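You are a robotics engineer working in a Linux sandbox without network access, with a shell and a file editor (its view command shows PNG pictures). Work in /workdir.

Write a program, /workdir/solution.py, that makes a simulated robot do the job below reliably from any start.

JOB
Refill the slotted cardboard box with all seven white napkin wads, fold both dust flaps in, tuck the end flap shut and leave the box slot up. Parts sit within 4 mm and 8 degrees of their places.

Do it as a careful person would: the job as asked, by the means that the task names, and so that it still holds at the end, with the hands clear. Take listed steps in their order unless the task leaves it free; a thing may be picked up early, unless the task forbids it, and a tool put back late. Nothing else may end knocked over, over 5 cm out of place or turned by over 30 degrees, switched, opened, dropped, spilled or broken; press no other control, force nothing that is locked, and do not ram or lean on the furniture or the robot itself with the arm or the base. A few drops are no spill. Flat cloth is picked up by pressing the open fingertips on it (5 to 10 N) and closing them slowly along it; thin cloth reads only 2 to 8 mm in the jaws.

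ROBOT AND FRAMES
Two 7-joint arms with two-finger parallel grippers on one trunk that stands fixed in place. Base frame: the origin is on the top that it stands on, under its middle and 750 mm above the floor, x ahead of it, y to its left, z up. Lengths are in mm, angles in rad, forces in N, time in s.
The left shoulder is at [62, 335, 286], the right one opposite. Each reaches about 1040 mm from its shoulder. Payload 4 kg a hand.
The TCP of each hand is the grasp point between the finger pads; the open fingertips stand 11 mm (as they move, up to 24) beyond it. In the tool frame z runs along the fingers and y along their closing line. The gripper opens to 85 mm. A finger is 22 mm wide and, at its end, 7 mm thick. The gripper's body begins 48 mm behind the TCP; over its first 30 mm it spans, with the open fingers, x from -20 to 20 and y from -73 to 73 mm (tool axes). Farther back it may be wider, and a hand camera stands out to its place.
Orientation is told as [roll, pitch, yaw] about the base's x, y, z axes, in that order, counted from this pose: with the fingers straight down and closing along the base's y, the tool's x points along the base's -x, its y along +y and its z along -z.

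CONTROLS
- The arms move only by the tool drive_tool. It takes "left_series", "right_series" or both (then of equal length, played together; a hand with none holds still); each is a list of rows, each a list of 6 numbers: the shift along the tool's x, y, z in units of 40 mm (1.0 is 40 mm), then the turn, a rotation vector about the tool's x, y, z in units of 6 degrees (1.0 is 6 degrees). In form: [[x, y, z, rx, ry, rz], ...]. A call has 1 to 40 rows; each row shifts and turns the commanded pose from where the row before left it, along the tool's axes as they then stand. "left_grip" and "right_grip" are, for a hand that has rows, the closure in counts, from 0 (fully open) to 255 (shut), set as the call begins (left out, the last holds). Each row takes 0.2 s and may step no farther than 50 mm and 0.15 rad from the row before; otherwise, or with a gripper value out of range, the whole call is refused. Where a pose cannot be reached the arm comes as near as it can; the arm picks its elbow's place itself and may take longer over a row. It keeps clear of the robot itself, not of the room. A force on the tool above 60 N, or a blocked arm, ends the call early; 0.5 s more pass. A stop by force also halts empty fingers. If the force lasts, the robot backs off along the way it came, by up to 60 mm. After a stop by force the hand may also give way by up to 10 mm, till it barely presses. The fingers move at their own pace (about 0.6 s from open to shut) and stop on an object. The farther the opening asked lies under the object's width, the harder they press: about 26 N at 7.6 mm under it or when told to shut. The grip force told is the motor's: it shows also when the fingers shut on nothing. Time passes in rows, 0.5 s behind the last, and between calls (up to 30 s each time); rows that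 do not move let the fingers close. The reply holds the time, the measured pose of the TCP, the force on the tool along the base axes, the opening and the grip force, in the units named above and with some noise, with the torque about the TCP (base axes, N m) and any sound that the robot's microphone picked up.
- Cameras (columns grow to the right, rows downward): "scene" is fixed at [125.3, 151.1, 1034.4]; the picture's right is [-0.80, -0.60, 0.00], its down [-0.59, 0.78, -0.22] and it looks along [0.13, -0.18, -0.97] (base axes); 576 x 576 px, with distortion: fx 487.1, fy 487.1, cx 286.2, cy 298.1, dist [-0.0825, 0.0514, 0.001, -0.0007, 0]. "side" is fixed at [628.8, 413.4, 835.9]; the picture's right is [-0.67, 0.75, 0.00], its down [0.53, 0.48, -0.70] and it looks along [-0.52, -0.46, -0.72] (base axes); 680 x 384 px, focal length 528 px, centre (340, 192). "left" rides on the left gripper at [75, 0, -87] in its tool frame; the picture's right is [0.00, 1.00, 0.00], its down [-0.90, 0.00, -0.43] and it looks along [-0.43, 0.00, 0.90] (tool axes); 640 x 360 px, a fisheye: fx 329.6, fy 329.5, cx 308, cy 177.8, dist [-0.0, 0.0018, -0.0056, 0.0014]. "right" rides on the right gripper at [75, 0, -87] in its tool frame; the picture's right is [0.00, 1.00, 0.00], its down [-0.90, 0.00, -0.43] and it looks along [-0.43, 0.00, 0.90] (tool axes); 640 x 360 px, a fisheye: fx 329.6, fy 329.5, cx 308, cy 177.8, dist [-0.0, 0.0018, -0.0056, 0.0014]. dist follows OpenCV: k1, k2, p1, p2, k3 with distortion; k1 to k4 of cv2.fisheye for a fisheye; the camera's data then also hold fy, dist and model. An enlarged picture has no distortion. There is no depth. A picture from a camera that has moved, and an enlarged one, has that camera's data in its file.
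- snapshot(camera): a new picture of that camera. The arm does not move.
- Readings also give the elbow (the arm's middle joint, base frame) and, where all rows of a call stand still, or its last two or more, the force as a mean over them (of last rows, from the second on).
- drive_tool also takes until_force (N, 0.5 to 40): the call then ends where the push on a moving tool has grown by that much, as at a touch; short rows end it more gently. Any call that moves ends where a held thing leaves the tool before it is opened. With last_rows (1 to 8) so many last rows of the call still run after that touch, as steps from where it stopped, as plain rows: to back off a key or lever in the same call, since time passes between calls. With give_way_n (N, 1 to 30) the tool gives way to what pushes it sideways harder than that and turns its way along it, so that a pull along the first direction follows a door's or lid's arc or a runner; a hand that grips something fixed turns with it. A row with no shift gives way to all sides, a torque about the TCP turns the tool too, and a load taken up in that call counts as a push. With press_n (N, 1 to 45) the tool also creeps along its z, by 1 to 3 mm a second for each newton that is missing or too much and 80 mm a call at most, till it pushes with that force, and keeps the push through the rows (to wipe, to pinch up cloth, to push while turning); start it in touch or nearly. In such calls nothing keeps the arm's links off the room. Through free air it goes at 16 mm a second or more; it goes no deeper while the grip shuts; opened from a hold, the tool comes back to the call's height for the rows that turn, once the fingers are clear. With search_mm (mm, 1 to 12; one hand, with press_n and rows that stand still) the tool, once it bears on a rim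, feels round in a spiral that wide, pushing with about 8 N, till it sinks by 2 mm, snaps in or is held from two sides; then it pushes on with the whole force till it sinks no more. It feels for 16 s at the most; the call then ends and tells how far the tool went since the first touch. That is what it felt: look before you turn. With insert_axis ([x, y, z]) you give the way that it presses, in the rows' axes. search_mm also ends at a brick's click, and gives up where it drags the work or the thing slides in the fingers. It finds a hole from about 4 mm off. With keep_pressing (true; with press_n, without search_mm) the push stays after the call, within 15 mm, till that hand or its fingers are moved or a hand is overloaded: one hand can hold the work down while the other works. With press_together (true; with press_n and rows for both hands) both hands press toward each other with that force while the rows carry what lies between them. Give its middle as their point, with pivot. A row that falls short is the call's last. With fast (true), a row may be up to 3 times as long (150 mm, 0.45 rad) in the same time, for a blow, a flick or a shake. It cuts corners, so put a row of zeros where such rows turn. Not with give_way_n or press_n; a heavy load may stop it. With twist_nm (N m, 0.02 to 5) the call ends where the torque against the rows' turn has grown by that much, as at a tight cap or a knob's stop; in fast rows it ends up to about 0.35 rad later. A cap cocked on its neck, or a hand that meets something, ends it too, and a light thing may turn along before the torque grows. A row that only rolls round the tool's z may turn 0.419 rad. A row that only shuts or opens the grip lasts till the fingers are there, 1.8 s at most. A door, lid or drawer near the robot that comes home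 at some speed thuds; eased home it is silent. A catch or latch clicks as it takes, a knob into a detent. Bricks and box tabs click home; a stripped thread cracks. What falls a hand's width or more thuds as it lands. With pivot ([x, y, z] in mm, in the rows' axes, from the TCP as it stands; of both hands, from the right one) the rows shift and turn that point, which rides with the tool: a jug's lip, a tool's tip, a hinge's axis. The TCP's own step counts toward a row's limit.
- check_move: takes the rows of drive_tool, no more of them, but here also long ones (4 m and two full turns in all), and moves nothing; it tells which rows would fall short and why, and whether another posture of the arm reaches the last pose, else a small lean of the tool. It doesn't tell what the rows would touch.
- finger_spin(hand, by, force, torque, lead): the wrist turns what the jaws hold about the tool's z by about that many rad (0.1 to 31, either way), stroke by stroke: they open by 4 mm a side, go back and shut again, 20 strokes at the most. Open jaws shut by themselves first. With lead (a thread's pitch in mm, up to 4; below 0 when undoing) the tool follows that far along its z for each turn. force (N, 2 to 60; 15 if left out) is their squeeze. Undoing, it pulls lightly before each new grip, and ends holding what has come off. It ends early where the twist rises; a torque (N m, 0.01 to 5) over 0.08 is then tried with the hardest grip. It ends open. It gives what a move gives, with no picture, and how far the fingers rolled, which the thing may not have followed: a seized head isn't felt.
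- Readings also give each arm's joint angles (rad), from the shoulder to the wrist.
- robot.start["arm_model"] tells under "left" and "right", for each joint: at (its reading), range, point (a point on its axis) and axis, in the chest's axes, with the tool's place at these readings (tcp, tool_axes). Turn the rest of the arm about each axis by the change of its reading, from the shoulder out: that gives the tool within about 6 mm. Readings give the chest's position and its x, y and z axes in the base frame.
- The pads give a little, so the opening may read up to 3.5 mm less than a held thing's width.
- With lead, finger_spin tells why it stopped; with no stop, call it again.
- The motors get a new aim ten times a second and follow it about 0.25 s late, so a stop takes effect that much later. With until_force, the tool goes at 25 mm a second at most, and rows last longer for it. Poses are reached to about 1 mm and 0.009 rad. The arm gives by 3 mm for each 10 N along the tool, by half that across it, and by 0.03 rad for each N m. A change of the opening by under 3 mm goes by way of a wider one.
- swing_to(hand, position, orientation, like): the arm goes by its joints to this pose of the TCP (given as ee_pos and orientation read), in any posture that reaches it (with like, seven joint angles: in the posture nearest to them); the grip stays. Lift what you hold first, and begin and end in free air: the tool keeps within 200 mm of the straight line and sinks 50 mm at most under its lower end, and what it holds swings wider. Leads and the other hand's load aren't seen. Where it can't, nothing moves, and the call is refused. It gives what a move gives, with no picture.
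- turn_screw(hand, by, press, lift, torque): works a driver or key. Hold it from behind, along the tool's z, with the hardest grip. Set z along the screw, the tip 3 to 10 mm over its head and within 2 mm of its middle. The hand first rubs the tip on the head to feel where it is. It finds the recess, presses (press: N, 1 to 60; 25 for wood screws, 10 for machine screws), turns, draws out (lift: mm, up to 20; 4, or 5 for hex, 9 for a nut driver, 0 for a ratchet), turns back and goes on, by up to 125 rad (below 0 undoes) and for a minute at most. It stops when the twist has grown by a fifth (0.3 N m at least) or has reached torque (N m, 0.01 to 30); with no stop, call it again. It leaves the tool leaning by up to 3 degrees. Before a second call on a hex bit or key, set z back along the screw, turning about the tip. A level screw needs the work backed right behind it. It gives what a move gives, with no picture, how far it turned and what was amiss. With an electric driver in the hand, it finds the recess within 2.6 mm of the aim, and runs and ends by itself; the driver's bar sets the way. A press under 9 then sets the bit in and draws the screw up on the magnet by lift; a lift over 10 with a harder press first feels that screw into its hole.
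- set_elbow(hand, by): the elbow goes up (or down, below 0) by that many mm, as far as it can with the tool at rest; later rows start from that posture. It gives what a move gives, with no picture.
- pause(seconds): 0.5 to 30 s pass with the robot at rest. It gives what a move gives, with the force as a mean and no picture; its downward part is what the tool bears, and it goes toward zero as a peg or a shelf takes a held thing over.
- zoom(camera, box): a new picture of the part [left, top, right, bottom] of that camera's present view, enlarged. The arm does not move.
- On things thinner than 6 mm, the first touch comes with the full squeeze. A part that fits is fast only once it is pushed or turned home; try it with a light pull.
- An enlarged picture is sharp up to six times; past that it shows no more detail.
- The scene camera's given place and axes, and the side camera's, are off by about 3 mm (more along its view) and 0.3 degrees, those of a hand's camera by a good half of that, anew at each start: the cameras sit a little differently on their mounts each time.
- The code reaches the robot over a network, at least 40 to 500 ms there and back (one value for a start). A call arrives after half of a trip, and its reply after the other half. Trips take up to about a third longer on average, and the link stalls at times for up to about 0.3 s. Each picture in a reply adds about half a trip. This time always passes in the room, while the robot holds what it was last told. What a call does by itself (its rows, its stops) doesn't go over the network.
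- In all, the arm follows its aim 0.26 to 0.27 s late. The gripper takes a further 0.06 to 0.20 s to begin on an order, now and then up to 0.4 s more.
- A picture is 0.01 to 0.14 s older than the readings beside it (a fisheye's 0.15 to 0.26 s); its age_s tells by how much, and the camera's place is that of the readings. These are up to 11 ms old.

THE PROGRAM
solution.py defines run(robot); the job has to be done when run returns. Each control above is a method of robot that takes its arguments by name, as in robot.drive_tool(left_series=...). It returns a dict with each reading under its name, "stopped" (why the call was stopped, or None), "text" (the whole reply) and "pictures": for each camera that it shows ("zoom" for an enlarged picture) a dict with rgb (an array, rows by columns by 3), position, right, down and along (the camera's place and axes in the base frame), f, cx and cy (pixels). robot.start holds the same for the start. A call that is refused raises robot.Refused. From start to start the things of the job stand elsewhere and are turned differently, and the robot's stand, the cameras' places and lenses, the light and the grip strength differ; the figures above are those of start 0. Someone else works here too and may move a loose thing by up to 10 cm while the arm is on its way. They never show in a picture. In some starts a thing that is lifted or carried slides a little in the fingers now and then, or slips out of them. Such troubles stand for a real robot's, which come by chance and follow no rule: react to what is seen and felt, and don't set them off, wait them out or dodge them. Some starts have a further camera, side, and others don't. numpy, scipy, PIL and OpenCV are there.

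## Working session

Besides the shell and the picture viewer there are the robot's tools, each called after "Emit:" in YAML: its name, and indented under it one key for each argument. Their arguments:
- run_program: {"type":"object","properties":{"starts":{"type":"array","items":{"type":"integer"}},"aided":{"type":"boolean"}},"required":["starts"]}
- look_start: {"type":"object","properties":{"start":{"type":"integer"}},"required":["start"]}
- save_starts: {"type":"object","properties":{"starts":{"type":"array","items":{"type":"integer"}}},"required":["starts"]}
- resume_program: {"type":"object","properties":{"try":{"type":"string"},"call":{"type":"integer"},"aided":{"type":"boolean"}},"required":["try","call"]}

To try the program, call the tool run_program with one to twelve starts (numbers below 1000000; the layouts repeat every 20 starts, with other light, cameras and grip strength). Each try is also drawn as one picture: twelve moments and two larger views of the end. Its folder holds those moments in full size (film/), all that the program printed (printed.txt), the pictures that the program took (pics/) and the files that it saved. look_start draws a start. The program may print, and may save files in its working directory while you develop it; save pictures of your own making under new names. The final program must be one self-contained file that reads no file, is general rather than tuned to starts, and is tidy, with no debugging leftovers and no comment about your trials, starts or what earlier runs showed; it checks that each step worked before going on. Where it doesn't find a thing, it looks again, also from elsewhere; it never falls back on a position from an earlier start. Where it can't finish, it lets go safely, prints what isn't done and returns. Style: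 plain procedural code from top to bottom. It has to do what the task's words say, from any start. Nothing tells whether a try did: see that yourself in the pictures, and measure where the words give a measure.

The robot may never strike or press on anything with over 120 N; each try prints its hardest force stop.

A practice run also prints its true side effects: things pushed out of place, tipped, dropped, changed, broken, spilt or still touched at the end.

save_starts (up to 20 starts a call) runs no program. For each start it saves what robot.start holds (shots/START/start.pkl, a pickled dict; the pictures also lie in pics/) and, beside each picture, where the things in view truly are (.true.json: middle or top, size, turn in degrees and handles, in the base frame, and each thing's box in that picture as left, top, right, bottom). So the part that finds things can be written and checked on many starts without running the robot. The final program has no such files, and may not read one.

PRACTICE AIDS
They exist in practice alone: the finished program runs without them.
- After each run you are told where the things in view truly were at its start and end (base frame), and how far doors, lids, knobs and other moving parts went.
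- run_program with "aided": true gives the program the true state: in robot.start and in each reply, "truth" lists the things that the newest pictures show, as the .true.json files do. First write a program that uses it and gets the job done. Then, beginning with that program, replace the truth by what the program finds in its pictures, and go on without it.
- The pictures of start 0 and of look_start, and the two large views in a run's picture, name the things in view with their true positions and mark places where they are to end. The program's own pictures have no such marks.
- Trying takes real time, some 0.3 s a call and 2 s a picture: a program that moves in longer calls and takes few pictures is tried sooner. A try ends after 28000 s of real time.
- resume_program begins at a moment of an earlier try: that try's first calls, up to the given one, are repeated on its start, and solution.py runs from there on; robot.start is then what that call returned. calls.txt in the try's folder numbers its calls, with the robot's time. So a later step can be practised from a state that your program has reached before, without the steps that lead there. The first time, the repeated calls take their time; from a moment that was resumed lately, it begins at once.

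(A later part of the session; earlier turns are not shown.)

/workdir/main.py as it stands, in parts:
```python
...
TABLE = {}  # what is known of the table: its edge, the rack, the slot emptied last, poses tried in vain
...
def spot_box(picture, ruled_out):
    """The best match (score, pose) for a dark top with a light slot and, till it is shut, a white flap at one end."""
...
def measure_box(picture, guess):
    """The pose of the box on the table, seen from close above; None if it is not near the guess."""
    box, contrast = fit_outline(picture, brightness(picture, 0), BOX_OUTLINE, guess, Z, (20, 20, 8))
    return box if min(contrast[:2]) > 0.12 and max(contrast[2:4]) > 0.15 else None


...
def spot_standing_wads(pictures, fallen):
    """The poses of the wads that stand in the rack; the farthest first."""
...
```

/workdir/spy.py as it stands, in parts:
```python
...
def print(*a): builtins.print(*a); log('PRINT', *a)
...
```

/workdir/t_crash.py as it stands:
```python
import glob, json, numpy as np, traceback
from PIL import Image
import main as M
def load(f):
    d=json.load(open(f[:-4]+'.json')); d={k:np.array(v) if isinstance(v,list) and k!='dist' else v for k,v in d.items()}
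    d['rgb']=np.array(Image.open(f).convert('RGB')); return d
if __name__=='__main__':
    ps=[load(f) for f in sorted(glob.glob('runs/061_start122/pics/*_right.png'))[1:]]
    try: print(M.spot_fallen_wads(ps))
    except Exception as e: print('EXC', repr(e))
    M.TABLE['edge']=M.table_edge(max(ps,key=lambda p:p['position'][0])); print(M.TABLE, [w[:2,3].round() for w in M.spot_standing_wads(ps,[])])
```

Emit:
run_program:
  starts: [157,160,161,163,166,169,171,172,176,178]

```text
start 157: the program ran to its end; ended at 405 s after 202 calls; force stops 0; side effects: none; picture: runs/063_start157/film.png
truly, at the start (base frame, mm): slotted cardboard box middle [180.0, 80.0, 41.0], turned 88.0 degrees; white napkin wad middle [405.0, -258.0, 61.0], turned 74.0 degrees; white napkin wad middle [365.0, -246.0, 61.0], turned 74.0 degrees; white napkin wad middle [324.0, -234.0, 61.0], turned 74.0 degrees; white napkin wad middle [284.0, -222.0, 61.0], turned 74.0 degrees; white napkin wad middle [244.0, -210.0, 61.0], turned 74.0 degrees; white napkin wad middle [203.0, -198.0, 61.0], turned 74.0 degrees; white napkin wad middle [163.0, -187.0, 61.0], turned 74.0 degrees; front dust flap middle [243.0, -28.0, 39.0], turned to 111.0 degrees (shut 0.0, open 120.0); wooden peg rack middle [284.0, -222.0, 28.0], turned 74.0 degrees
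truly, at the end (base frame, mm): slotted cardboard box middle [181.0, 82.0, 41.0], turned 88.0 degrees; white napkin wad middle [186.0, 95.0, 6.0], turned -92.0 degrees; white napkin wad middle [190.0, 95.0, 15.0], turned -92.0 degrees; white napkin wad middle [175.0, 96.0, 23.0], turned -92.0 degrees; white napkin wad middle [191.0, 95.0, 31.0], turned -92.0 degrees; white napkin wad middle [189.0, 95.0, 40.0], turned -92.0 degrees; white napkin wad middle [188.0, 95.0, 48.0], turned -92.0 degrees; white napkin wad middle [190.0, 95.0, 57.0], turned -92.0 degrees; tuck tab middle [178.0, 0.0, 79.0], turned to 3.1 degrees (shut 0.0, open 80.0); box end flap middle [178.0, -8.0, 42.0], turned to -0.0 degrees (shut 0.0, open 90.0); front dust flap middle [222.0, -7.0, 39.0], turned to 1.5 degrees (shut 0.0, open 120.0); rear dust flap middle [135.0, -4.0, 39.0], turned to 1.5 degrees (shut 0.0, open 120.0); wooden peg rack middle [285.0, -222.0, 28.0], turned 75.0 degrees; artificial rose bunch middle [-157.0, 195.0, 129.0], turned 90.0 degrees; flower pot middle [-178.0, 172.0, 40.0], turned 102.0 degrees
truly, parts that move: front dust flap turns from 0 (shut) to 120 (open) degrees: 111 at the start, 1.5 to 111 on the way, 1.5 at the end; box end flap turns from 0 (shut) to 90 (open) degrees: 61.4 at the start, -0 to 75 on the way, -0 at the end; tuck tab turns from 0 (shut) to 80 (open) degrees: 45 at the start, -17.5 to 45 on the way, 3.1 at the end; rear dust flap turns from 0 (shut) to 120 (open) degrees: 111.1 at the start, 0.9 to 111.1 on the way, 1.5 at the end
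The box is filled, shut and lies slot up.

start 160: the program ran to its end; ended at 485 s after 209 calls; force stops 0; side effects: none; picture: runs/063_start160/film.png
truly, at the start (base frame, mm): slotted cardboard box middle [180.0, 81.0, 41.0], turned 88.0 degrees; white napkin wad middle [388.0, -145.0, 61.0], turned 92.0 degrees; white napkin wad middle [346.0, -147.0, 61.0], turned 92.0 degrees; white napkin wad middle [304.0, -148.0, 61.0], turned 92.0 degrees; white napkin wad middle [262.0, -149.0, 61.0], turned 92.0 degrees; white napkin wad middle [220.0, -156.0, 61.0], turned 91.0 degrees; white napkin wad middle [178.0, -153.0, 61.0], turned 91.0 degrees; white napkin wad middle [136.0, -153.0, 61.0], turned 92.0 degrees; wooden peg rack middle [262.0, -149.0, 28.0], turned 92.0 degrees; front dust flap middle [244.0, -27.0, 39.0], turned to 111.6 degrees (shut 0.0, open 120.0); tuck tab middle [175.0, -77.0, 47.0], turned to 41.9 degrees (shut 0.0, open 80.0); box end flap middle [176.0, -43.0, 21.0], turned to 60.5 degrees (shut 0.0, open 90.0)
truly, at the end (base frame, mm): slotted cardboard box middle [179.0, 80.0, 41.0], turned 88.0 degrees; white napkin wad middle [185.0, 93.0, 6.0], turned -92.0 degrees; white napkin wad middle [187.0, 93.0, 15.0], turned -92.0 degrees; white napkin wad middle [186.0, 93.0, 23.0], turned -92.0 degrees; white napkin wad middle [188.0, 93.0, 31.0], turned -92.0 degrees; white napkin wad middle [187.0, 93.0, 40.0], turned -92.0 degrees; white napkin wad middle [185.0, 93.0, 48.0], turned -92.0 degrees; white napkin wad middle [180.0, 93.0, 57.0], turned -92.0 degrees; tuck tab middle [177.0, -2.0, 79.0], turned to 3.1 degrees (shut 0.0, open 80.0); box end flap middle [176.0, -10.0, 42.0], turned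 to -0.0 degrees (shut 0.0, open 90.0); rear dust flap middle [133.0, -7.0, 39.0], turned to 1.5 degrees (shut 0.0, open 120.0); wooden peg rack middle [263.0, -149.0, 28.0], turned 92.0 degrees; artificial rose bunch middle [-156.0, 195.0, 129.0], turned 90.0 degrees; flower pot middle [-178.0, 172.0, 40.0], turned 102.0 degrees
truly, parts that move: front dust flap turns from 0 (shut) to 120 (open) degrees: 111.6 at the start, 1.5 to 111.7 on the way, 1.5 at the end; tuck tab turns from 0 (shut) to 80 (open) degrees: 41.9 at the start, -11.9 to 44.9 on the way, 3.1 at the end; box end flap turns from 0 (shut) to 90 (open) degrees: 60.5 at the start, -0 to 75 on the way, -0 at the end; rear dust flap turns from 0 (shut) to 120 (open) degrees: 111.7 at the start, 0.3 to 111.7 on the way, 1.5 at the end
The box is filled, shut and lies slot up.

start 161: the program ran to its end; ended at 423 s after 198 calls; force stops 0; side effects: none; picture: runs/063_start161/film.png
truly, at the start (base frame, mm): slotted cardboard box middle [180.0, 80.0, 41.0], turned 88.0 degrees; white napkin wad middle [402.0, -305.0, 61.0], turned 77.0 degrees; white napkin wad middle [361.0, -296.0, 61.0], turned 77.0 degrees; white napkin wad middle [320.0, -286.0, 61.0], turned 77.0 degrees; white napkin wad middle [279.0, -277.0, 61.0], turned 77.0 degrees; white napkin wad middle [238.0, -267.0, 61.0], turned 77.0 degrees; white napkin wad middle [197.0, -257.0, 61.0], turned 77.0 degrees; white napkin wad middle [156.0, -248.0, 61.0], turned 77.0 degrees; front dust flap middle [243.0, -28.0, 39.0], turned to 111.0 degrees (shut 0.0, open 120.0); tuck tab middle [174.0, -79.0, 46.0], turned to 45.0 degrees (shut 0.0, open 80.0)
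truly, at the end (base frame, mm): slotted cardboard box middle [181.0, 84.0, 41.0], turned 88.0 degrees; white napkin wad middle [182.0, 97.0, 6.0], turned -92.0 degrees; white napkin wad middle [190.0, 97.0, 15.0], turned -92.0 degrees; white napkin wad middle [190.0, 97.0, 23.0], turned -92.0 degrees; white napkin wad middle [190.0, 97.0, 31.0], turned -92.0 degrees; white napkin wad middle [180.0, 97.0, 40.0], turned -92.0 degrees; white napkin wad middle [187.0, 97.0, 48.0], turned -92.0 degrees; white napkin wad middle [187.0, 97.0, 57.0], turned -92.0 degrees; tuck tab middle [178.0, 2.0, 79.0], turned to 3.1 degrees (shut 0.0, open 80.0); box end flap middle [178.0, -6.0, 42.0], turned to -0.0 degrees (shut 0.0, open 90.0); front dust flap middle [222.0, -5.0, 39.0], turned to 1.5 degrees (shut 0.0, open 120.0); rear dust flap middle [135.0, -3.0, 39.0], turned to 1.5 degrees (shut 0.0, open 120.0); wooden peg rack middle [279.0, -276.0, 28.0], turned 77.0 degrees; artificial rose bunch middle [-156.0, 195.0, 129.0], turned 90.0 degrees; flower pot middle [-178.0, 172.0, 40.0], turned 102.0 degrees
truly, parts that move: front dust flap turns from 0 (shut) to 120 (open) degrees: 111 at the start, 1.5 to 111 on the way, 1.5 at the end; tuck tab turns from 0 (shut) to 80 (open) degrees: 45 at the start, -13.8 to 45 on the way, 3.1 at the end; box end flap turns from 0 (shut) to 90 (open) degrees: 61.4 at the start, -0 to 75.1 on the way, -0 at the end; rear dust flap turns from 0 (shut) to 120 (open) degrees: 111.1 at the start, 1.5 to 111.1 on the way, 1.5 at the end
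The box is filled, shut and lies slot up.

start 163: the program ran to its end; ended at 443 s after 202 calls; force stops 0; side effects: none; picture: runs/063_start163/film.png
truly, at the start (base frame, mm): slotted cardboard box middle [230.0, 80.0, 41.0], turned 88.0 degrees; white napkin wad middle [455.0, -184.0, 61.0], turned 87.0 degrees; white napkin wad middle [413.0, -181.0, 61.0], turned 87.0 degrees; white napkin wad middle [371.0, -179.0, 61.0], turned 87.0 degrees; white napkin wad middle [329.0, -177.0, 61.0], turned 87.0 degrees; white napkin wad middle [287.0, -175.0, 61.0], turned 87.0 degrees; white napkin wad middle [246.0, -173.0, 61.0], turned 87.0 degrees; white napkin wad middle [204.0, -170.0, 61.0], turned 87.0 degrees; front dust flap middle [293.0, -28.0, 39.0], turned to 111.0 degrees (shut 0.0, open 120.0); wooden peg rack middle [329.0, -177.0, 28.0], turned 87.0 degrees; tuck tab middle [224.0, -78.0, 46.0], turned to 45.0 degrees (shut 0.0, open 80.0); box end flap middle [226.0, -44.0, 20.0], turned to 61.4 degrees (shut 0.0, open 90.0)
truly, at the end (base frame, mm): slotted cardboard box middle [231.0, 80.0, 41.0], turned 88.0 degrees; white napkin wad middle [223.0, 93.0, 6.0], turned -92.0 degrees; white napkin wad middle [240.0, 92.0, 15.0], turned -92.0 degrees; white napkin wad middle [235.0, 93.0, 23.0], turned -92.0 degrees; white napkin wad middle [231.0, 93.0, 31.0], turned -92.0 degrees; white napkin wad middle [232.0, 93.0, 40.0], turned -92.0 degrees; white napkin wad middle [232.0, 93.0, 48.0], turned -92.0 degrees; white napkin wad middle [228.0, 93.0, 57.0], turned -92.0 degrees; tuck tab middle [228.0, -2.0, 79.0], turned to 3.1 degrees (shut 0.0, open 80.0); box end flap middle [228.0, -11.0, 42.0], turned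 to -0.0 degrees (shut 0.0, open 90.0); rear dust flap middle [184.0, -7.0, 39.0], turned to 1.5 degrees (shut 0.0, open 120.0); wooden peg rack middle [333.0, -177.0, 28.0], turned 88.0 degrees; artificial rose bunch middle [-107.0, 195.0, 129.0], turned 90.0 degrees; flower pot middle [-128.0, 172.0, 40.0], turned 102.0 degrees
truly, parts that move: front dust flap turns from 0 (shut) to 120 (open) degrees: 111 at the start, 1.5 to 111 on the way, 1.5 at the end; tuck tab turns from 0 (shut) to 80 (open) degrees: 45 at the start, -17.5 to 45 on the way, 3.1 at the end; box end flap turns from 0 (shut) to 90 (open) degrees: 61.4 at the start, -0 to 75 on the way, -0 at the end; rear dust flap turns from 0 (shut) to 120 (open) degrees: 111.1 at the start, 0.4 to 111.1 on the way, 1.5 at the end
The box is filled, shut and lies slot up.

start 166: the program ran to its end; ended at 432 s after 206 calls; force stops 0; side effects: none; picture: runs/063_start166/film.png
truly, at the start (base frame, mm): slotted cardboard box middle [230.0, 30.0, 41.0], turned 88.0 degrees; white napkin wad middle [436.0, -291.0, 61.0], turned 85.0 degrees; white napkin wad middle [395.0, -287.0, 61.0], turned 85.0 degrees; white napkin wad middle [353.0, -283.0, 61.0], turned 85.0 degrees; white napkin wad middle [311.0, -280.0, 61.0], turned 85.0 degrees; white napkin wad middle [269.0, -276.0, 61.0], turned 85.0 degrees; white napkin wad middle [227.0, -272.0, 61.0], turned 85.0 degrees; white napkin wad middle [185.0, -269.0, 61.0], turned 85.0 degrees; front dust flap middle [293.0, -78.0, 39.0], turned to 111.0 degrees (shut 0.0, open 120.0); tuck tab middle [224.0, -129.0, 46.0], turned to 45.0 degrees (shut 0.0, open 80.0); box end flap middle [225.0, -94.0, 20.0], turned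 to 61.4 degrees (shut 0.0, open 90.0)
truly, at the end (base frame, mm): slotted cardboard box middle [230.0, 30.0, 41.0], turned 88.0 degrees; white napkin wad middle [222.0, 43.0, 6.0], turned -92.0 degrees; white napkin wad middle [239.0, 43.0, 15.0], turned -92.0 degrees; white napkin wad middle [239.0, 43.0, 23.0], turned -92.0 degrees; white napkin wad middle [239.0, 43.0, 31.0], turned -92.0 degrees; white napkin wad middle [235.0, 43.0, 40.0], turned -92.0 degrees; white napkin wad middle [239.0, 43.0, 48.0], turned -92.0 degrees; white napkin wad middle [233.0, 43.0, 57.0], turned -92.0 degrees; tuck tab middle [227.0, -52.0, 79.0], turned to 3.1 degrees (shut 0.0, open 80.0); front dust flap middle [270.0, -60.0, 39.0], turned to 1.5 degrees (shut 0.0, open 120.0); box end flap middle [227.0, -60.0, 42.0], turned to -0.0 degrees (shut 0.0, open 90.0); rear dust flap middle [183.0, -56.0, 39.0], turned to 1.5 degrees (shut 0.0, open 120.0); wooden peg rack middle [312.0, -279.0, 28.0], turned 87.0 degrees; artificial rose bunch middle [-106.0, 145.0, 129.0], turned 90.0 degrees; flower pot middle [-128.0, 122.0, 40.0], turned 102.0 degrees
truly, parts that move: front dust flap turns from 0 (shut) to 120 (open) degrees: 111 at the start, 0.2 to 111 on the way, 1.5 at the end; tuck tab turns from 0 (shut) to 80 (open) degrees: 45 at the start, -4.2 to 45 on the way, 3.1 at the end; box end flap turns from 0 (shut) to 90 (open) degrees: 61.4 at the start, -0 to 75 on the way, -0 at the end; rear dust flap turns from 0 (shut) to 120 (open) degrees: 111.1 at the start, 0.8 to 111.1 on the way, 1.5 at the end
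The box is filled, shut and lies slot up.

start 169: the program ran to its end; ended at 463 s after 201 calls; force stops 0; side effects: none; picture: runs/063_start169/film.png
truly, at the start (base frame, mm): slotted cardboard box middle [230.0, 30.0, 41.0], turned 88.0 degrees; white napkin wad middle [416.0, -321.0, 61.0], turned 66.0 degrees; white napkin wad middle [377.0, -304.0, 61.0], turned 66.0 degrees; white napkin wad middle [339.0, -287.0, 61.0], turned 66.0 degrees; white napkin wad middle [300.0, -270.0, 61.0], turned 66.0 degrees; white napkin wad middle [262.0, -253.0, 61.0], turned 66.0 degrees; white napkin wad middle [224.0, -236.0, 61.0], turned 66.0 degrees; white napkin wad middle [185.0, -219.0, 61.0], turned 66.0 degrees; front dust flap middle [293.0, -78.0, 39.0], turned to 111.0 degrees (shut 0.0, open 120.0); wooden peg rack middle [300.0, -270.0, 28.0], turned 66.0 degrees; tuck tab middle [224.0, -129.0, 46.0], turned to 45.0 degrees (shut 0.0, open 80.0); box end flap middle [225.0, -94.0, 20.0], turned to 61.4 degrees (shut 0.0, open 90.0)
truly, at the end (base frame, mm): slotted cardboard box middle [230.0, 32.0, 41.0], turned 88.0 degrees; white napkin wad middle [234.0, 45.0, 6.0], turned -92.0 degrees; white napkin wad middle [233.0, 45.0, 15.0], turned -92.0 degrees; white napkin wad middle [223.0, 45.0, 23.0], turned -92.0 degrees; white napkin wad middle [239.0, 44.0, 31.0], turned -92.0 degrees; white napkin wad middle [237.0, 44.0, 40.0], turned -92.0 degrees; white napkin wad middle [239.0, 44.0, 48.0], turned -92.0 degrees; white napkin wad middle [237.0, 44.0, 57.0], turned -92.0 degrees; tuck tab middle [227.0, -51.0, 79.0], turned to 3.1 degrees (shut 0.0, open 80.0); box end flap middle [227.0, -59.0, 42.0],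 turned to -0.0 degrees (shut 0.0, open 90.0); front dust flap middle [271.0, -58.0, 39.0], turned to 1.5 degrees (shut 0.0, open 120.0); rear dust flap middle [184.0, -55.0, 39.0], turned to 1.5 degrees (shut 0.0, open 120.0); wooden peg rack middle [301.0, -270.0, 28.0], turned 68.0 degrees; artificial rose bunch middle [-106.0, 145.0, 129.0], turned 90.0 degrees; flower pot middle [-128.0, 122.0, 40.0], turned 102.0 degrees
truly, parts that move: front dust flap turns from 0 (shut) to 120 (open) degrees: 111 at the start, 1.5 to 111 on the way, 1.5 at the end; tuck tab turns from 0 (shut) to 80 (open) degrees: 45 at the start, -14.9 to 45 on the way, 3.1 at the end; box end flap turns from 0 (shut) to 90 (open) degrees: 61.4 at the start, -0 to 75 on the way, -0 at the end; rear dust flap turns from 0 (shut) to 120 (open) degrees: 111.1 at the start, 1.1 to 111.1 on the way, 1.5 at the end
The box is filled, shut and lies slot up.

start 171: the program ran to its end; ended at 527 s after 233 calls; force stops 0; side effects: none; picture: runs/063_start171/film.png
truly, at the start (base frame, mm): slotted cardboard box middle [180.0, 80.0, 41.0], turned 88.0 degrees; white napkin wad middle [397.0, -167.0, 61.0], turned 87.0 degrees; white napkin wad middle [355.0, -164.0, 61.0], turned 87.0 degrees; white napkin wad middle [313.0, -161.0, 61.0], turned 87.0 degrees; white napkin wad middle [271.0, -159.0, 61.0], turned 87.0 degrees; white napkin wad middle [229.0, -156.0, 61.0], turned 87.0 degrees; white napkin wad middle [187.0, -154.0, 61.0], turned 87.0 degrees; white napkin wad middle [145.0, -153.0, 61.0], turned 87.0 degrees; wooden peg rack middle [271.0, -159.0, 28.0], turned 87.0 degrees; front dust flap middle [244.0, -27.0, 39.0], turned to 111.5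 degrees (shut 0.0, open 120.0); tuck tab middle [174.0, -77.0, 47.0], turned to 42.2 degrees (shut 0.0, open 80.0)
truly, at the end (base frame, mm): slotted cardboard box middle [180.0, 84.0, 41.0], turned 88.0 degrees; white napkin wad middle [186.0, 96.0, 6.0], turned -92.0 degrees; white napkin wad middle [189.0, 96.0, 15.0], turned -92.0 degrees; white napkin wad middle [188.0, 96.0, 23.0], turned -92.0 degrees; white napkin wad middle [187.0, 96.0, 31.0], turned -92.0 degrees; white napkin wad middle [187.0, 96.0, 40.0], turned -92.0 degrees; white napkin wad middle [180.0, 97.0, 48.0], turned -92.0 degrees; white napkin wad middle [187.0, 96.0, 57.0], turned -92.0 degrees; tuck tab middle [177.0, 1.0, 79.0], turned to 3.1 degrees (shut 0.0, open 80.0); box end flap middle [177.0, -7.0, 42.0], turned to -0.0 degrees (shut 0.0, open 90.0); front dust flap middle [220.0, -6.0, 39.0], turned to 1.5 degrees (shut 0.0, open 120.0); rear dust flap middle [133.0, -3.0, 39.0], turned to 1.5 degrees (shut 0.0, open 120.0); wooden peg rack middle [271.0, -159.0, 28.0], turned 88.0 degrees; artificial rose bunch middle [-156.0, 195.0, 129.0], turned 90.0 degrees; flower pot middle [-178.0, 172.0, 40.0], turned 102.0 degrees
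truly, parts that move: front dust flap turns from 0 (shut) to 120 (open) degrees: 111.5 at the start, 0.6 to 111.6 on the way, 1.5 at the end; tuck tab turns from 0 (shut) to 80 (open) degrees: 42.2 at the start, -15.2 to 44.9 on the way, 3.1 at the end; box end flap turns from 0 (shut) to 90 (open) degrees: 60.7 at the start, -0 to 75 on the way, -0 at the end; rear dust flap turns from 0 (shut) to 120 (open) degrees: 111.5 at the start, 1.5 to 111.6 on the way, 1.5 at the end
The box is filled, shut and lies slot up.

start 172: the program ran to its end; ended at 419 s after 205 calls; force stops 0; side effects: none; picture: runs/063_start172/film.png
truly, at the start (base frame, mm): slotted cardboard box middle [230.0, 30.0, 41.0], turned 88.0 degrees; white napkin wad middle [444.0, -230.0, 61.0], turned 108.0 degrees; white napkin wad middle [404.0, -243.0, 61.0], turned 108.0 degrees; white napkin wad middle [364.0, -256.0, 61.0], turned 108.0 degrees; white napkin wad middle [324.0, -269.0, 61.0], turned 108.0 degrees; white napkin wad middle [284.0, -282.0, 61.0], turned 108.0 degrees; white napkin wad middle [244.0, -295.0, 61.0], turned 108.0 degrees; white napkin wad middle [204.0, -307.0, 61.0], turned 108.0 degrees; front dust flap middle [294.0, -78.0, 39.0], turned to 111.0 degrees (shut 0.0, open 120.0); tuck tab middle [224.0, -128.0, 46.0], turned to 45.0 degrees (shut 0.0, open 80.0); box end flap middle [226.0, -94.0, 20.0], turned to 61.4 degrees (shut 0.0, open 90.0); wooden peg rack middle [324.0, -269.0, 28.0], turned 108.0 degrees
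truly, at the end (base frame, mm): slotted cardboard box middle [230.0, 34.0, 41.0], turned 88.0 degrees; white napkin wad middle [224.0, 48.0, 6.0], turned -92.0 degrees; white napkin wad middle [234.0, 47.0, 15.0], turned -92.0 degrees; white napkin wad middle [225.0, 48.0, 23.0], turned -92.0 degrees; white napkin wad middle [225.0, 48.0, 31.0], turned -92.0 degrees; white napkin wad middle [239.0, 47.0, 40.0], turned -92.0 degrees; white napkin wad middle [223.0, 48.0, 48.0], turned -92.0 degrees; white napkin wad middle [240.0, 47.0, 57.0], turned -92.0 degrees; tuck tab middle [227.0, -48.0, 79.0], turned to 3.1 degrees (shut 0.0, open 80.0); box end flap middle [227.0, -56.0, 42.0], turned to -0.0 degrees (shut 0.0, open 90.0); front dust flap middle [270.0, -55.0, 39.0], turned to 1.5 degrees (shut 0.0, open 120.0); rear dust flap middle [183.0, -52.0, 39.0], turned to 1.5 degrees (shut 0.0, open 120.0); wooden peg rack middle [324.0, -268.0, 28.0], turned 109.0 degrees; artificial rose bunch middle [-106.0, 145.0, 129.0], turned 90.0 degrees; flower pot middle [-128.0, 122.0, 40.0], turned 102.0 degrees
truly, parts that move: front dust flap turns from 0 (shut) to 120 (open) degrees: 111 at the start, 1.5 to 111 on the way, 1.5 at the end; tuck tab turns from 0 (shut) to 80 (open) degrees: 45 at the start, -21.7 to 45 on the way, 3.1 at the end; box end flap turns from 0 (shut) to 90 (open) degrees: 61.4 at the start, -0 to 75 on the way, -0 at the end; rear dust flap turns from 0 (shut) to 120 (open) degrees: 111.1 at the start, -1.7 to 111.1 on the way, 1.5 at the end
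The box is filled, shut and lies slot up.

start 176: the program ran to its end; ended at 418 s after 198 calls; force stops 0; side effects: none; picture: runs/063_start176/film.png
truly, at the start (base frame, mm): slotted cardboard box middle [180.0, 80.0, 41.0], turned 88.0 degrees; white napkin wad middle [406.0, -270.0, 61.0], turned 75.0 degrees; white napkin wad middle [366.0, -259.0, 61.0], turned 75.0 degrees; white napkin wad middle [325.0, -248.0, 61.0], turned 75.0 degrees; white napkin wad middle [285.0, -237.0, 61.0], turned 75.0 degrees; white napkin wad middle [244.0, -226.0, 61.0], turned 75.0 degrees; white napkin wad middle [204.0, -215.0, 61.0], turned 75.0 degrees; white napkin wad middle [163.0, -204.0, 61.0], turned 75.0 degrees; front dust flap middle [243.0, -28.0, 39.0], turned to 111.0 degrees (shut 0.0, open 120.0)
truly, at the end (base frame, mm): slotted cardboard box middle [180.0, 82.0, 41.0], turned 88.0 degrees; white napkin wad middle [181.0, 95.0, 6.0], turned -92.0 degrees; white napkin wad middle [178.0, 95.0, 15.0], turned -92.0 degrees; white napkin wad middle [177.0, 95.0, 23.0], turned -92.0 degrees; white napkin wad middle [177.0, 95.0, 31.0], turned -92.0 degrees; white napkin wad middle [189.0, 94.0, 40.0], turned -92.0 degrees; white napkin wad middle [188.0, 94.0, 48.0], turned -92.0 degrees; white napkin wad middle [182.0, 95.0, 57.0], turned -92.0 degrees; tuck tab middle [177.0, 0.0, 79.0], turned to 3.1 degrees (shut 0.0, open 80.0); front dust flap middle [220.0, -8.0, 39.0], turned to 1.5 degrees (shut 0.0, open 120.0); box end flap middle [177.0, -9.0, 42.0], turned to -0.0 degrees (shut 0.0, open 90.0); rear dust flap middle [133.0, -5.0, 39.0], turned to 1.5 degrees (shut 0.0, open 120.0); wooden peg rack middle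 [284.0, -237.0, 28.0], turned 76.0 degrees; artificial rose bunch middle [-156.0, 195.0, 129.0], turned 90.0 degrees; flower pot middle [-178.0, 172.0, 40.0], turned 102.0 degrees
truly, parts that move: front dust flap turns from 0 (shut) to 120 (open) degrees: 111 at the start, 1.5 to 111 on the way, 1.5 at the end; box end flap turns from 0 (shut) to 90 (open) degrees: 61.4 at the start, -0 to 75 on the way, -0 at the end; tuck tab turns from 0 (shut) to 80 (open) degrees: 45 at the start, -16.5 to 45 on the way, 3.1 at the end; rear dust flap turns from 0 (shut) to 120 (open) degrees: 111.1 at the start, 1.5 to 111.1 on the way, 1.5 at the end
The box is filled, shut and lies slot up.

start 178: the program ran to its end; ended at 483 s after 224 calls; force stops 0; side effects: none; picture: runs/063_start178/film.png
truly, at the start (base frame, mm): slotted cardboard box middle [180.0, 80.0, 41.0], turned 88.0 degrees; white napkin wad middle [396.0, -211.0, 61.0], turned 81.0 degrees; white napkin wad middle [354.0, -204.0, 61.0], turned 81.0 degrees; white napkin wad middle [313.0, -198.0, 61.0], turned 81.0 degrees; white napkin wad middle [271.0, -191.0, 61.0], turned 81.0 degrees; white napkin wad middle [230.0, -185.0, 61.0], turned 81.0 degrees; white napkin wad middle [188.0, -179.0, 61.0], turned 81.0 degrees; white napkin wad middle [147.0, -172.0, 61.0], turned 81.0 degrees; wooden peg rack middle [271.0, -191.0, 28.0], turned 81.0 degrees; front dust flap middle [243.0, -28.0, 39.0], turned to 111.0 degrees (shut 0.0, open 120.0); tuck tab middle [174.0, -78.0, 46.0], turned to 45.0 degrees (shut 0.0, open 80.0)
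truly, at the end (base frame, mm): slotted cardboard box middle [180.0, 82.0, 41.0], turned 87.0 degrees; white napkin wad middle [174.0, 95.0, 6.0], turned -93.0 degrees; white napkin wad middle [172.0, 95.0, 15.0], turned -93.0 degrees; white napkin wad middle [190.0, 94.0, 23.0], turned -93.0 degrees; white napkin wad middle [190.0, 94.0, 31.0], turned -93.0 degrees; white napkin wad middle [186.0, 95.0, 40.0], turned -93.0 degrees; white napkin wad middle [187.0, 95.0, 48.0], turned -93.0 degrees; white napkin wad middle [179.0, 95.0, 57.0], turned -93.0 degrees; tuck tab middle [176.0, 0.0, 79.0], turned to 3.1 degrees (shut 0.0, open 80.0); box end flap middle [176.0, -9.0, 42.0], turned to -0.0 degrees (shut 0.0, open 90.0); front dust flap middle [220.0, -8.0, 39.0], turned to 1.5 degrees (shut 0.0, open 120.0); rear dust flap middle [133.0, -4.0, 39.0], turned to 1.5 degrees (shut 0.0, open 120.0); wooden peg rack middle [273.0, -191.0, 28.0], turned 81.0 degrees; artificial rose bunch middle [-157.0, 195.0, 129.0], turned 90.0 degrees; flower pot middle [-178.0, 172.0, 40.0], turned 102.0 degrees
truly, parts that move: front dust flap turns from 0 (shut) to 120 (open) degrees: 111 at the start, 1.5 to 124.6 on the way, 1.5 at the end; tuck tab turns from 0 (shut) to 80 (open) degrees: 45 at the start, -13.4 to 45 on the way, 3.1 at the end; box end flap turns from 0 (shut) to 90 (open) degrees: 61.4 at the start, -0 to 75 on the way, -0 at the end; rear dust flap turns from 0 (shut) to 120 (open) degrees: 111.1 at the start, -0.3 to 128.1 on the way, 1.5 at the end
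The box is filled, shut and lies slot up.
```

```bash
cd /workdir && cmp solution.py runs/063_start178/solution.py && cmp solution.py main.py && echo same && grep -n -i -E "open\(|pickle|truth|import |start[0-9]|imwrite|print\(" solution.py | grep -v flap_open | cut -c1-130
cat > t_story.py <<'E'
import glob, json, numpy as np
for r in sorted(glob.glob('runs/063_start*')):
    s=''
    for f in sorted(glob.glob(r+'/pics/*.json')):
        if '/000_' in f: continue
        with open(f) as h: p=np.array(json.load(h)['position'])
        cam=f.split('_')[-1][:-5]
        if cam=='left': s+='h' if p[1]>225 and p[0]>235 and p[2]<260 else 'L'
        elif cam=='right': s+='w' if 280<p[2]<305 and p[1]<-40 else 'R'
        else: s+='.'
    print(r[-3:], s)
E
python3 t_story.py
```

```text
same
11:from itertools import product
13:import cv2
14:import numpy as np
15:from scipy.optimize import least_squares
16:from scipy.spatial.transform import Rotation
1124:            print(f'While letting go: {trouble}.')
1139:        print('The box is filled, shut and lies slot up.')
1141:        print(f'Stopped: {trouble}. Not done: {", ".join(to_do)}.')
157 ..LLLLLLLhRRRRRRRwhhhhwhhhhwhhhhwhhhhwhhhhwhhhhwwhhhhhRhhRLL
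160 ..LLLLLLLhRRRRRRRwhhhhwwhhhhwwhhhhwwhhhhwhhhhwwhhhhwwhhhhhRhhRLL
161 ..LLLLLLLhRRRRRRRwhhhhwhhhhwhhhhwhhhhwhhhhwhhhhwhhhhhRhhRLL
163 ..LLLLLLLLhRRRRRRRwhhhhwhhhhwhhhhwhhhhwhhhhwhhhhwhhhhhRhhRLL
166 ..LLLLLLLhRRRRRRRRwhhhhwhhhhwhhhhwwhhhhwhhhhwhhhhwhhhhhRhhRLL
169 ..LLLLLLLhRRRRRRRwhhhhwhhhhwhhhhwhhhhwhhhhwhhhhwwhhhhhRhhRLL
171 ..LLLLLLLhRRRRRRRwhhhhwhhhhwhhhhwhhhhhwRRRRRRRRRRwhhhhhwhhhhwhhhhhRhhRLL
172 ..LLLLLLLhRRRRRRRwhhhhwhhhhwhhhhwhhhhwhhhhwhhhhwhhhhhRhhRLL
176 ..LLLLLLLhRRRRRRRwhhhhwhhhhwhhhhwhhhhwhhhhwhhhhwhhhhhRhhRLL
178 ..LLLLLLL..LLLLhhRRRRRRRwhhhhwhhhhwhhhhwhhhhwhhhhwhhhhwhhhhhRhhRLL
```

View /workdir/runs/063_start178/film.png

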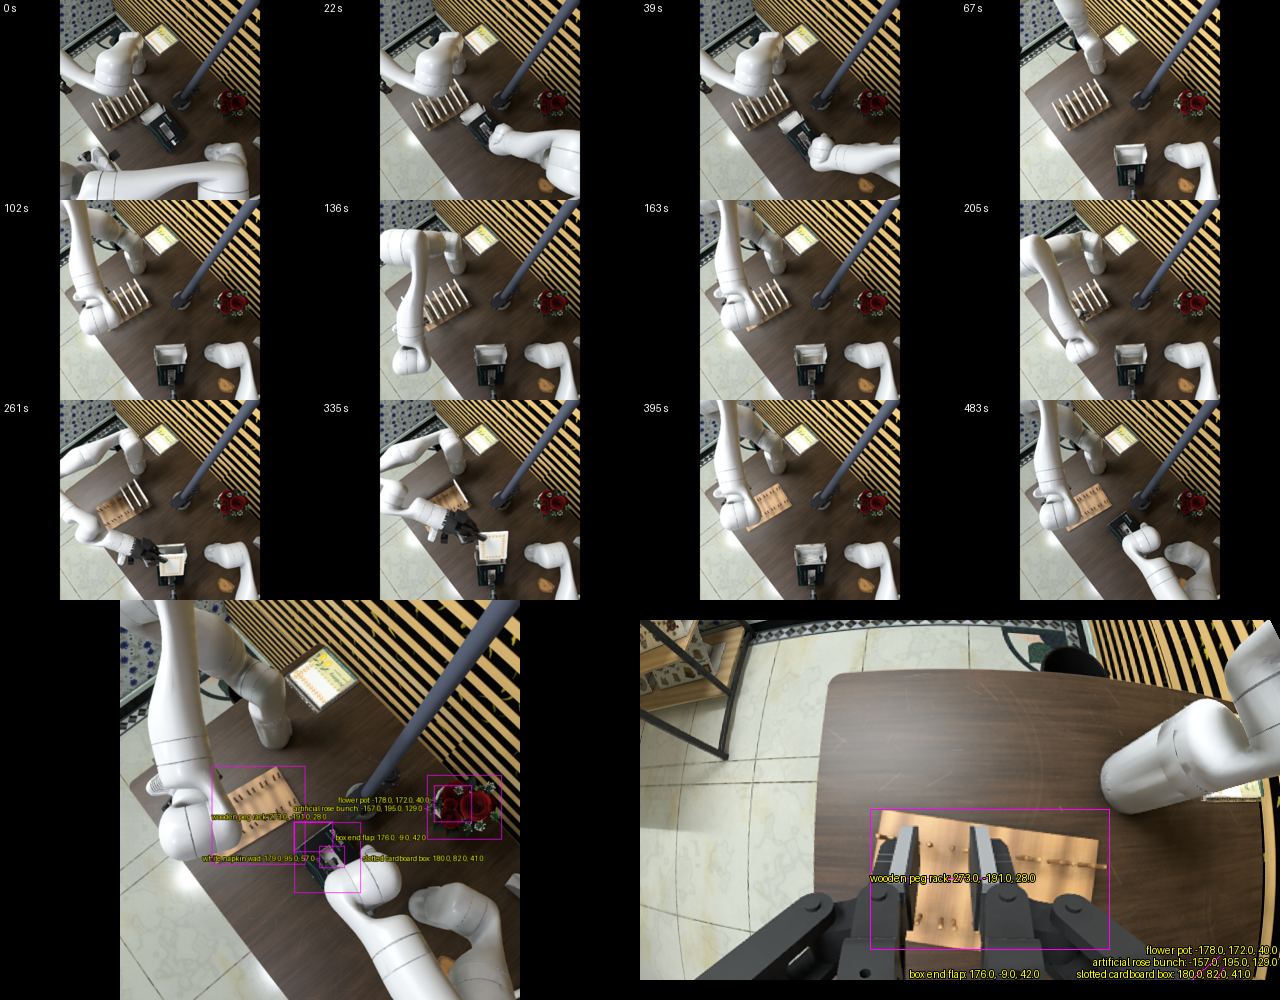

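View /workdir/runs/063_start171/film.png

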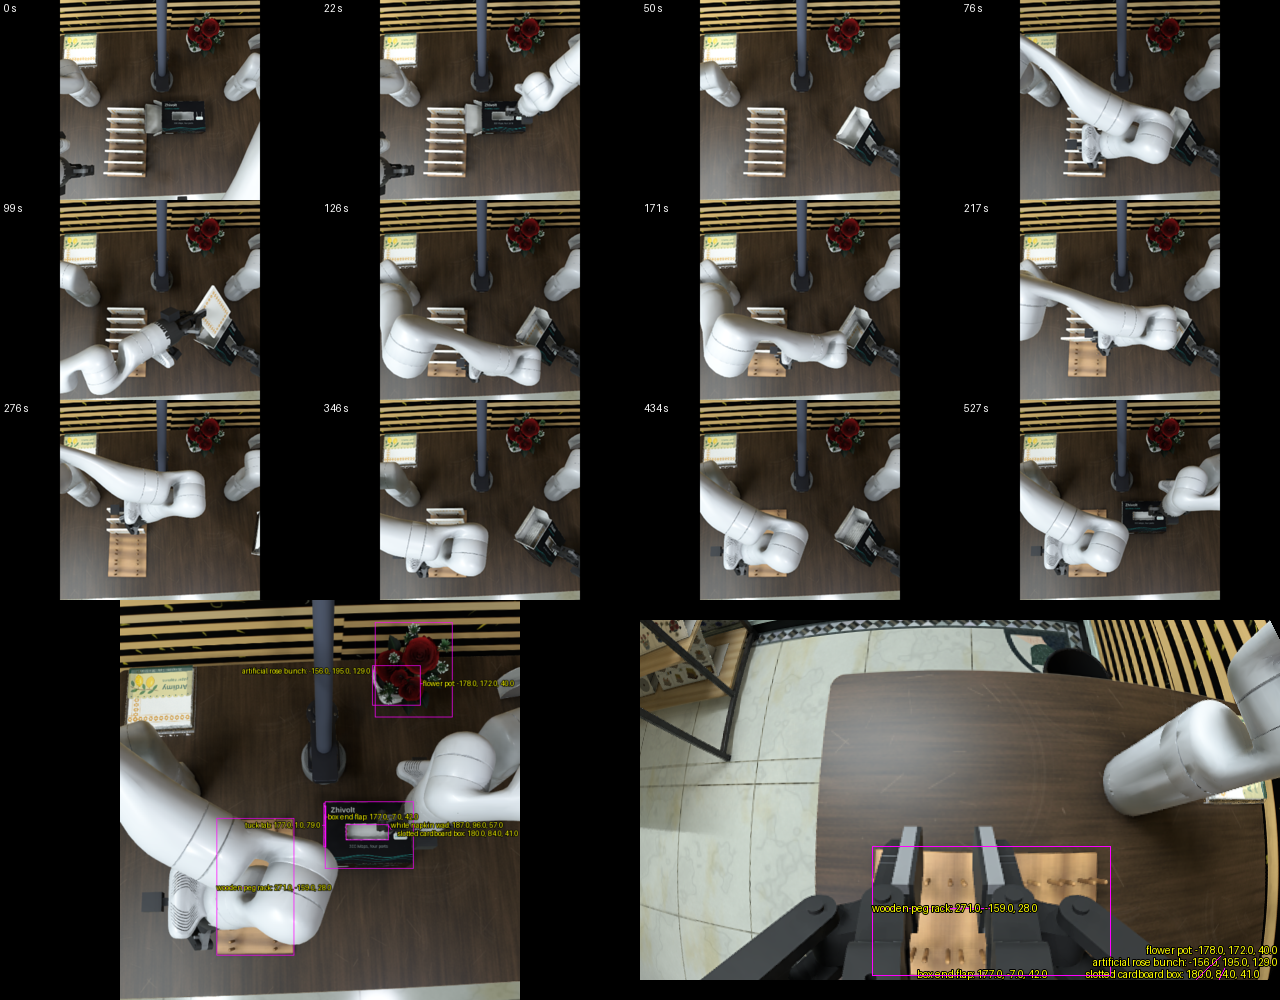

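```bash
cd /workdir && sed -n 14,30p runs/063_start178/calls.txt | tr '\n' ';'; echo; python3 - <<'E'
import glob, json, numpy as np, cv2
from main import *
from t_crash import load
L=sorted(glob.glob('runs/063_start178/pics/*_left.png'))[1:]
a=[L[6],L[7],L[8]]
R=sorted(glob.glob('runs/063_start171/pics/*_right.png'))[1:]
H=[f for f in sorted(glob.glob('runs/063_start171/pics/*_left.png'))[1:]]
b=[R[11],R[12],R[22]]; c=[H[22],H[23],H[27]]
print([f[-14:] for f in a+b+c])
for f in b:
    print(f[-14:], [w[:3,3].round().tolist() for w in spot_standing_wads([load(f)],[])] if TABLE.update(edge=500) is None else '')
print('box after', measure_box(load(L[8]), spot_box(load(L[8]),[])[1])[:2,3].round(), 'before', measure_box(load(L[4]), spot_box(load(L[4]),[])[1])[:2,3].round())
n=int(R[11].split('/')[-1][:3])
im=np.vstack([np.hstack([cv2.resize(cv2.imread(f),(427,240)) for f in row]) for row in (a,b,c)])
cv2.imwrite('v_last.png',im)
E
awk '$2>205 && $2<245' runs/063_start171/calls.txt | tr '\n' ';'
```

```text
14 18.6 s drive_tool;15 18.7 s snapshot;16 21.9 s drive_tool;17 23.8 s drive_tool;18 23.9 s snapshot;19 26.6 s drive_tool;20 29.1 s drive_tool;21 32.1 s swing_to;22 33.4 s drive_tool;23 33.5 s snapshot;24 33.8 s snapshot;25 34.0 s snapshot;26 36.8 s drive_tool;27 36.9 s snapshot;28 38.8 s drive_tool;29 38.9 s snapshot;30 42.2 s drive_tool;
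['s/021_left.png', 's/029_left.png', 's/031_left.png', '/145_right.png', '/156_right.png', '/178_right.png', 's/135_left.png', 's/141_left.png', 's/191_left.png']
/145_right.png [[229.0, -156.0, 61.0], [186.0, -176.0, 61.0], [145.0, -156.0, 61.0]]
/156_right.png [[146.0, -182.0, 61.0]]
/178_right.png [[229.0, -156.0, 61.0], [188.0, -164.0, 61.0], [145.0, -156.0, 61.0]]
box after [211.  25.] before [175.  -8.]
94 207.3 s drive_tool;95 207.6 s snapshot;96 209.0 s drive_tool;97 212.3 s drive_tool;98 214.3 s drive_tool;99 217.3 s drive_tool;100 217.6 s snapshot;101 224.1 s drive_tool;102 225.3 s drive_tool;103 227.2 s drive_tool;104 227.5 s snapshot;105 230.3 s drive_tool;106 230.7 s snapshot;107 234.1 s drive_tool;108 238.7 s drive_tool;109 240.5 s drive_tool;
```

View /workdir/v_last.png

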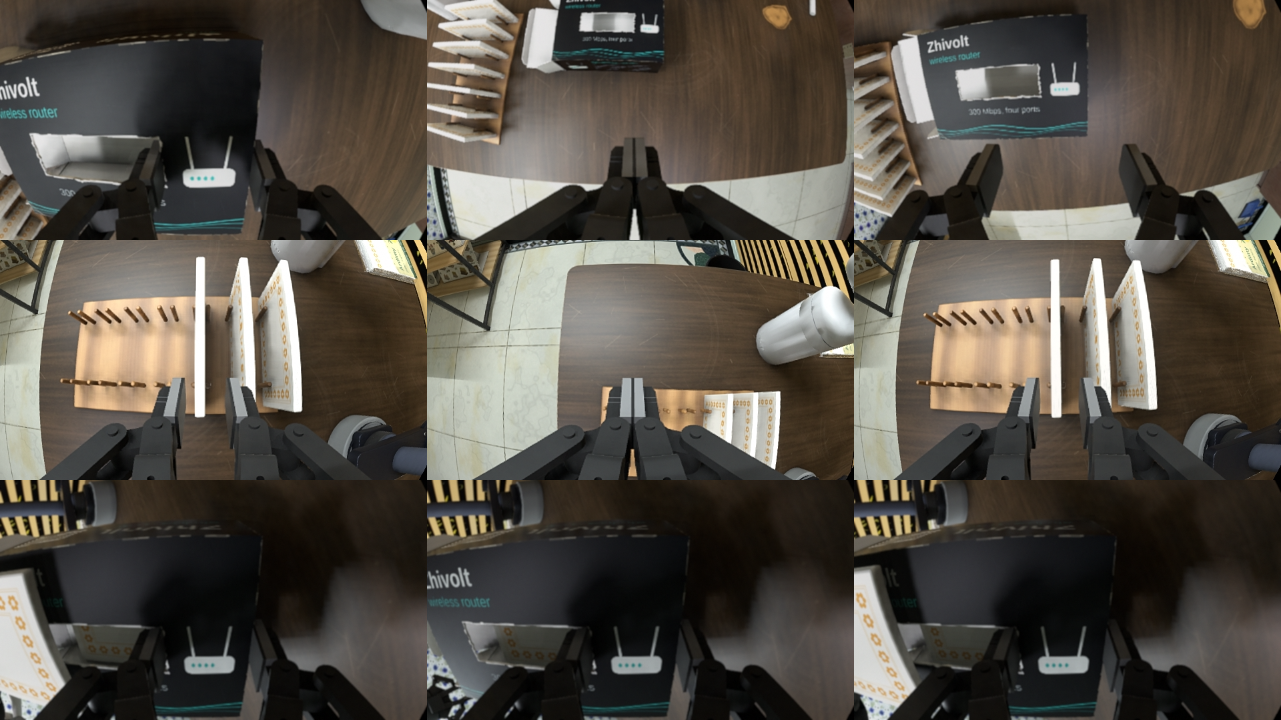

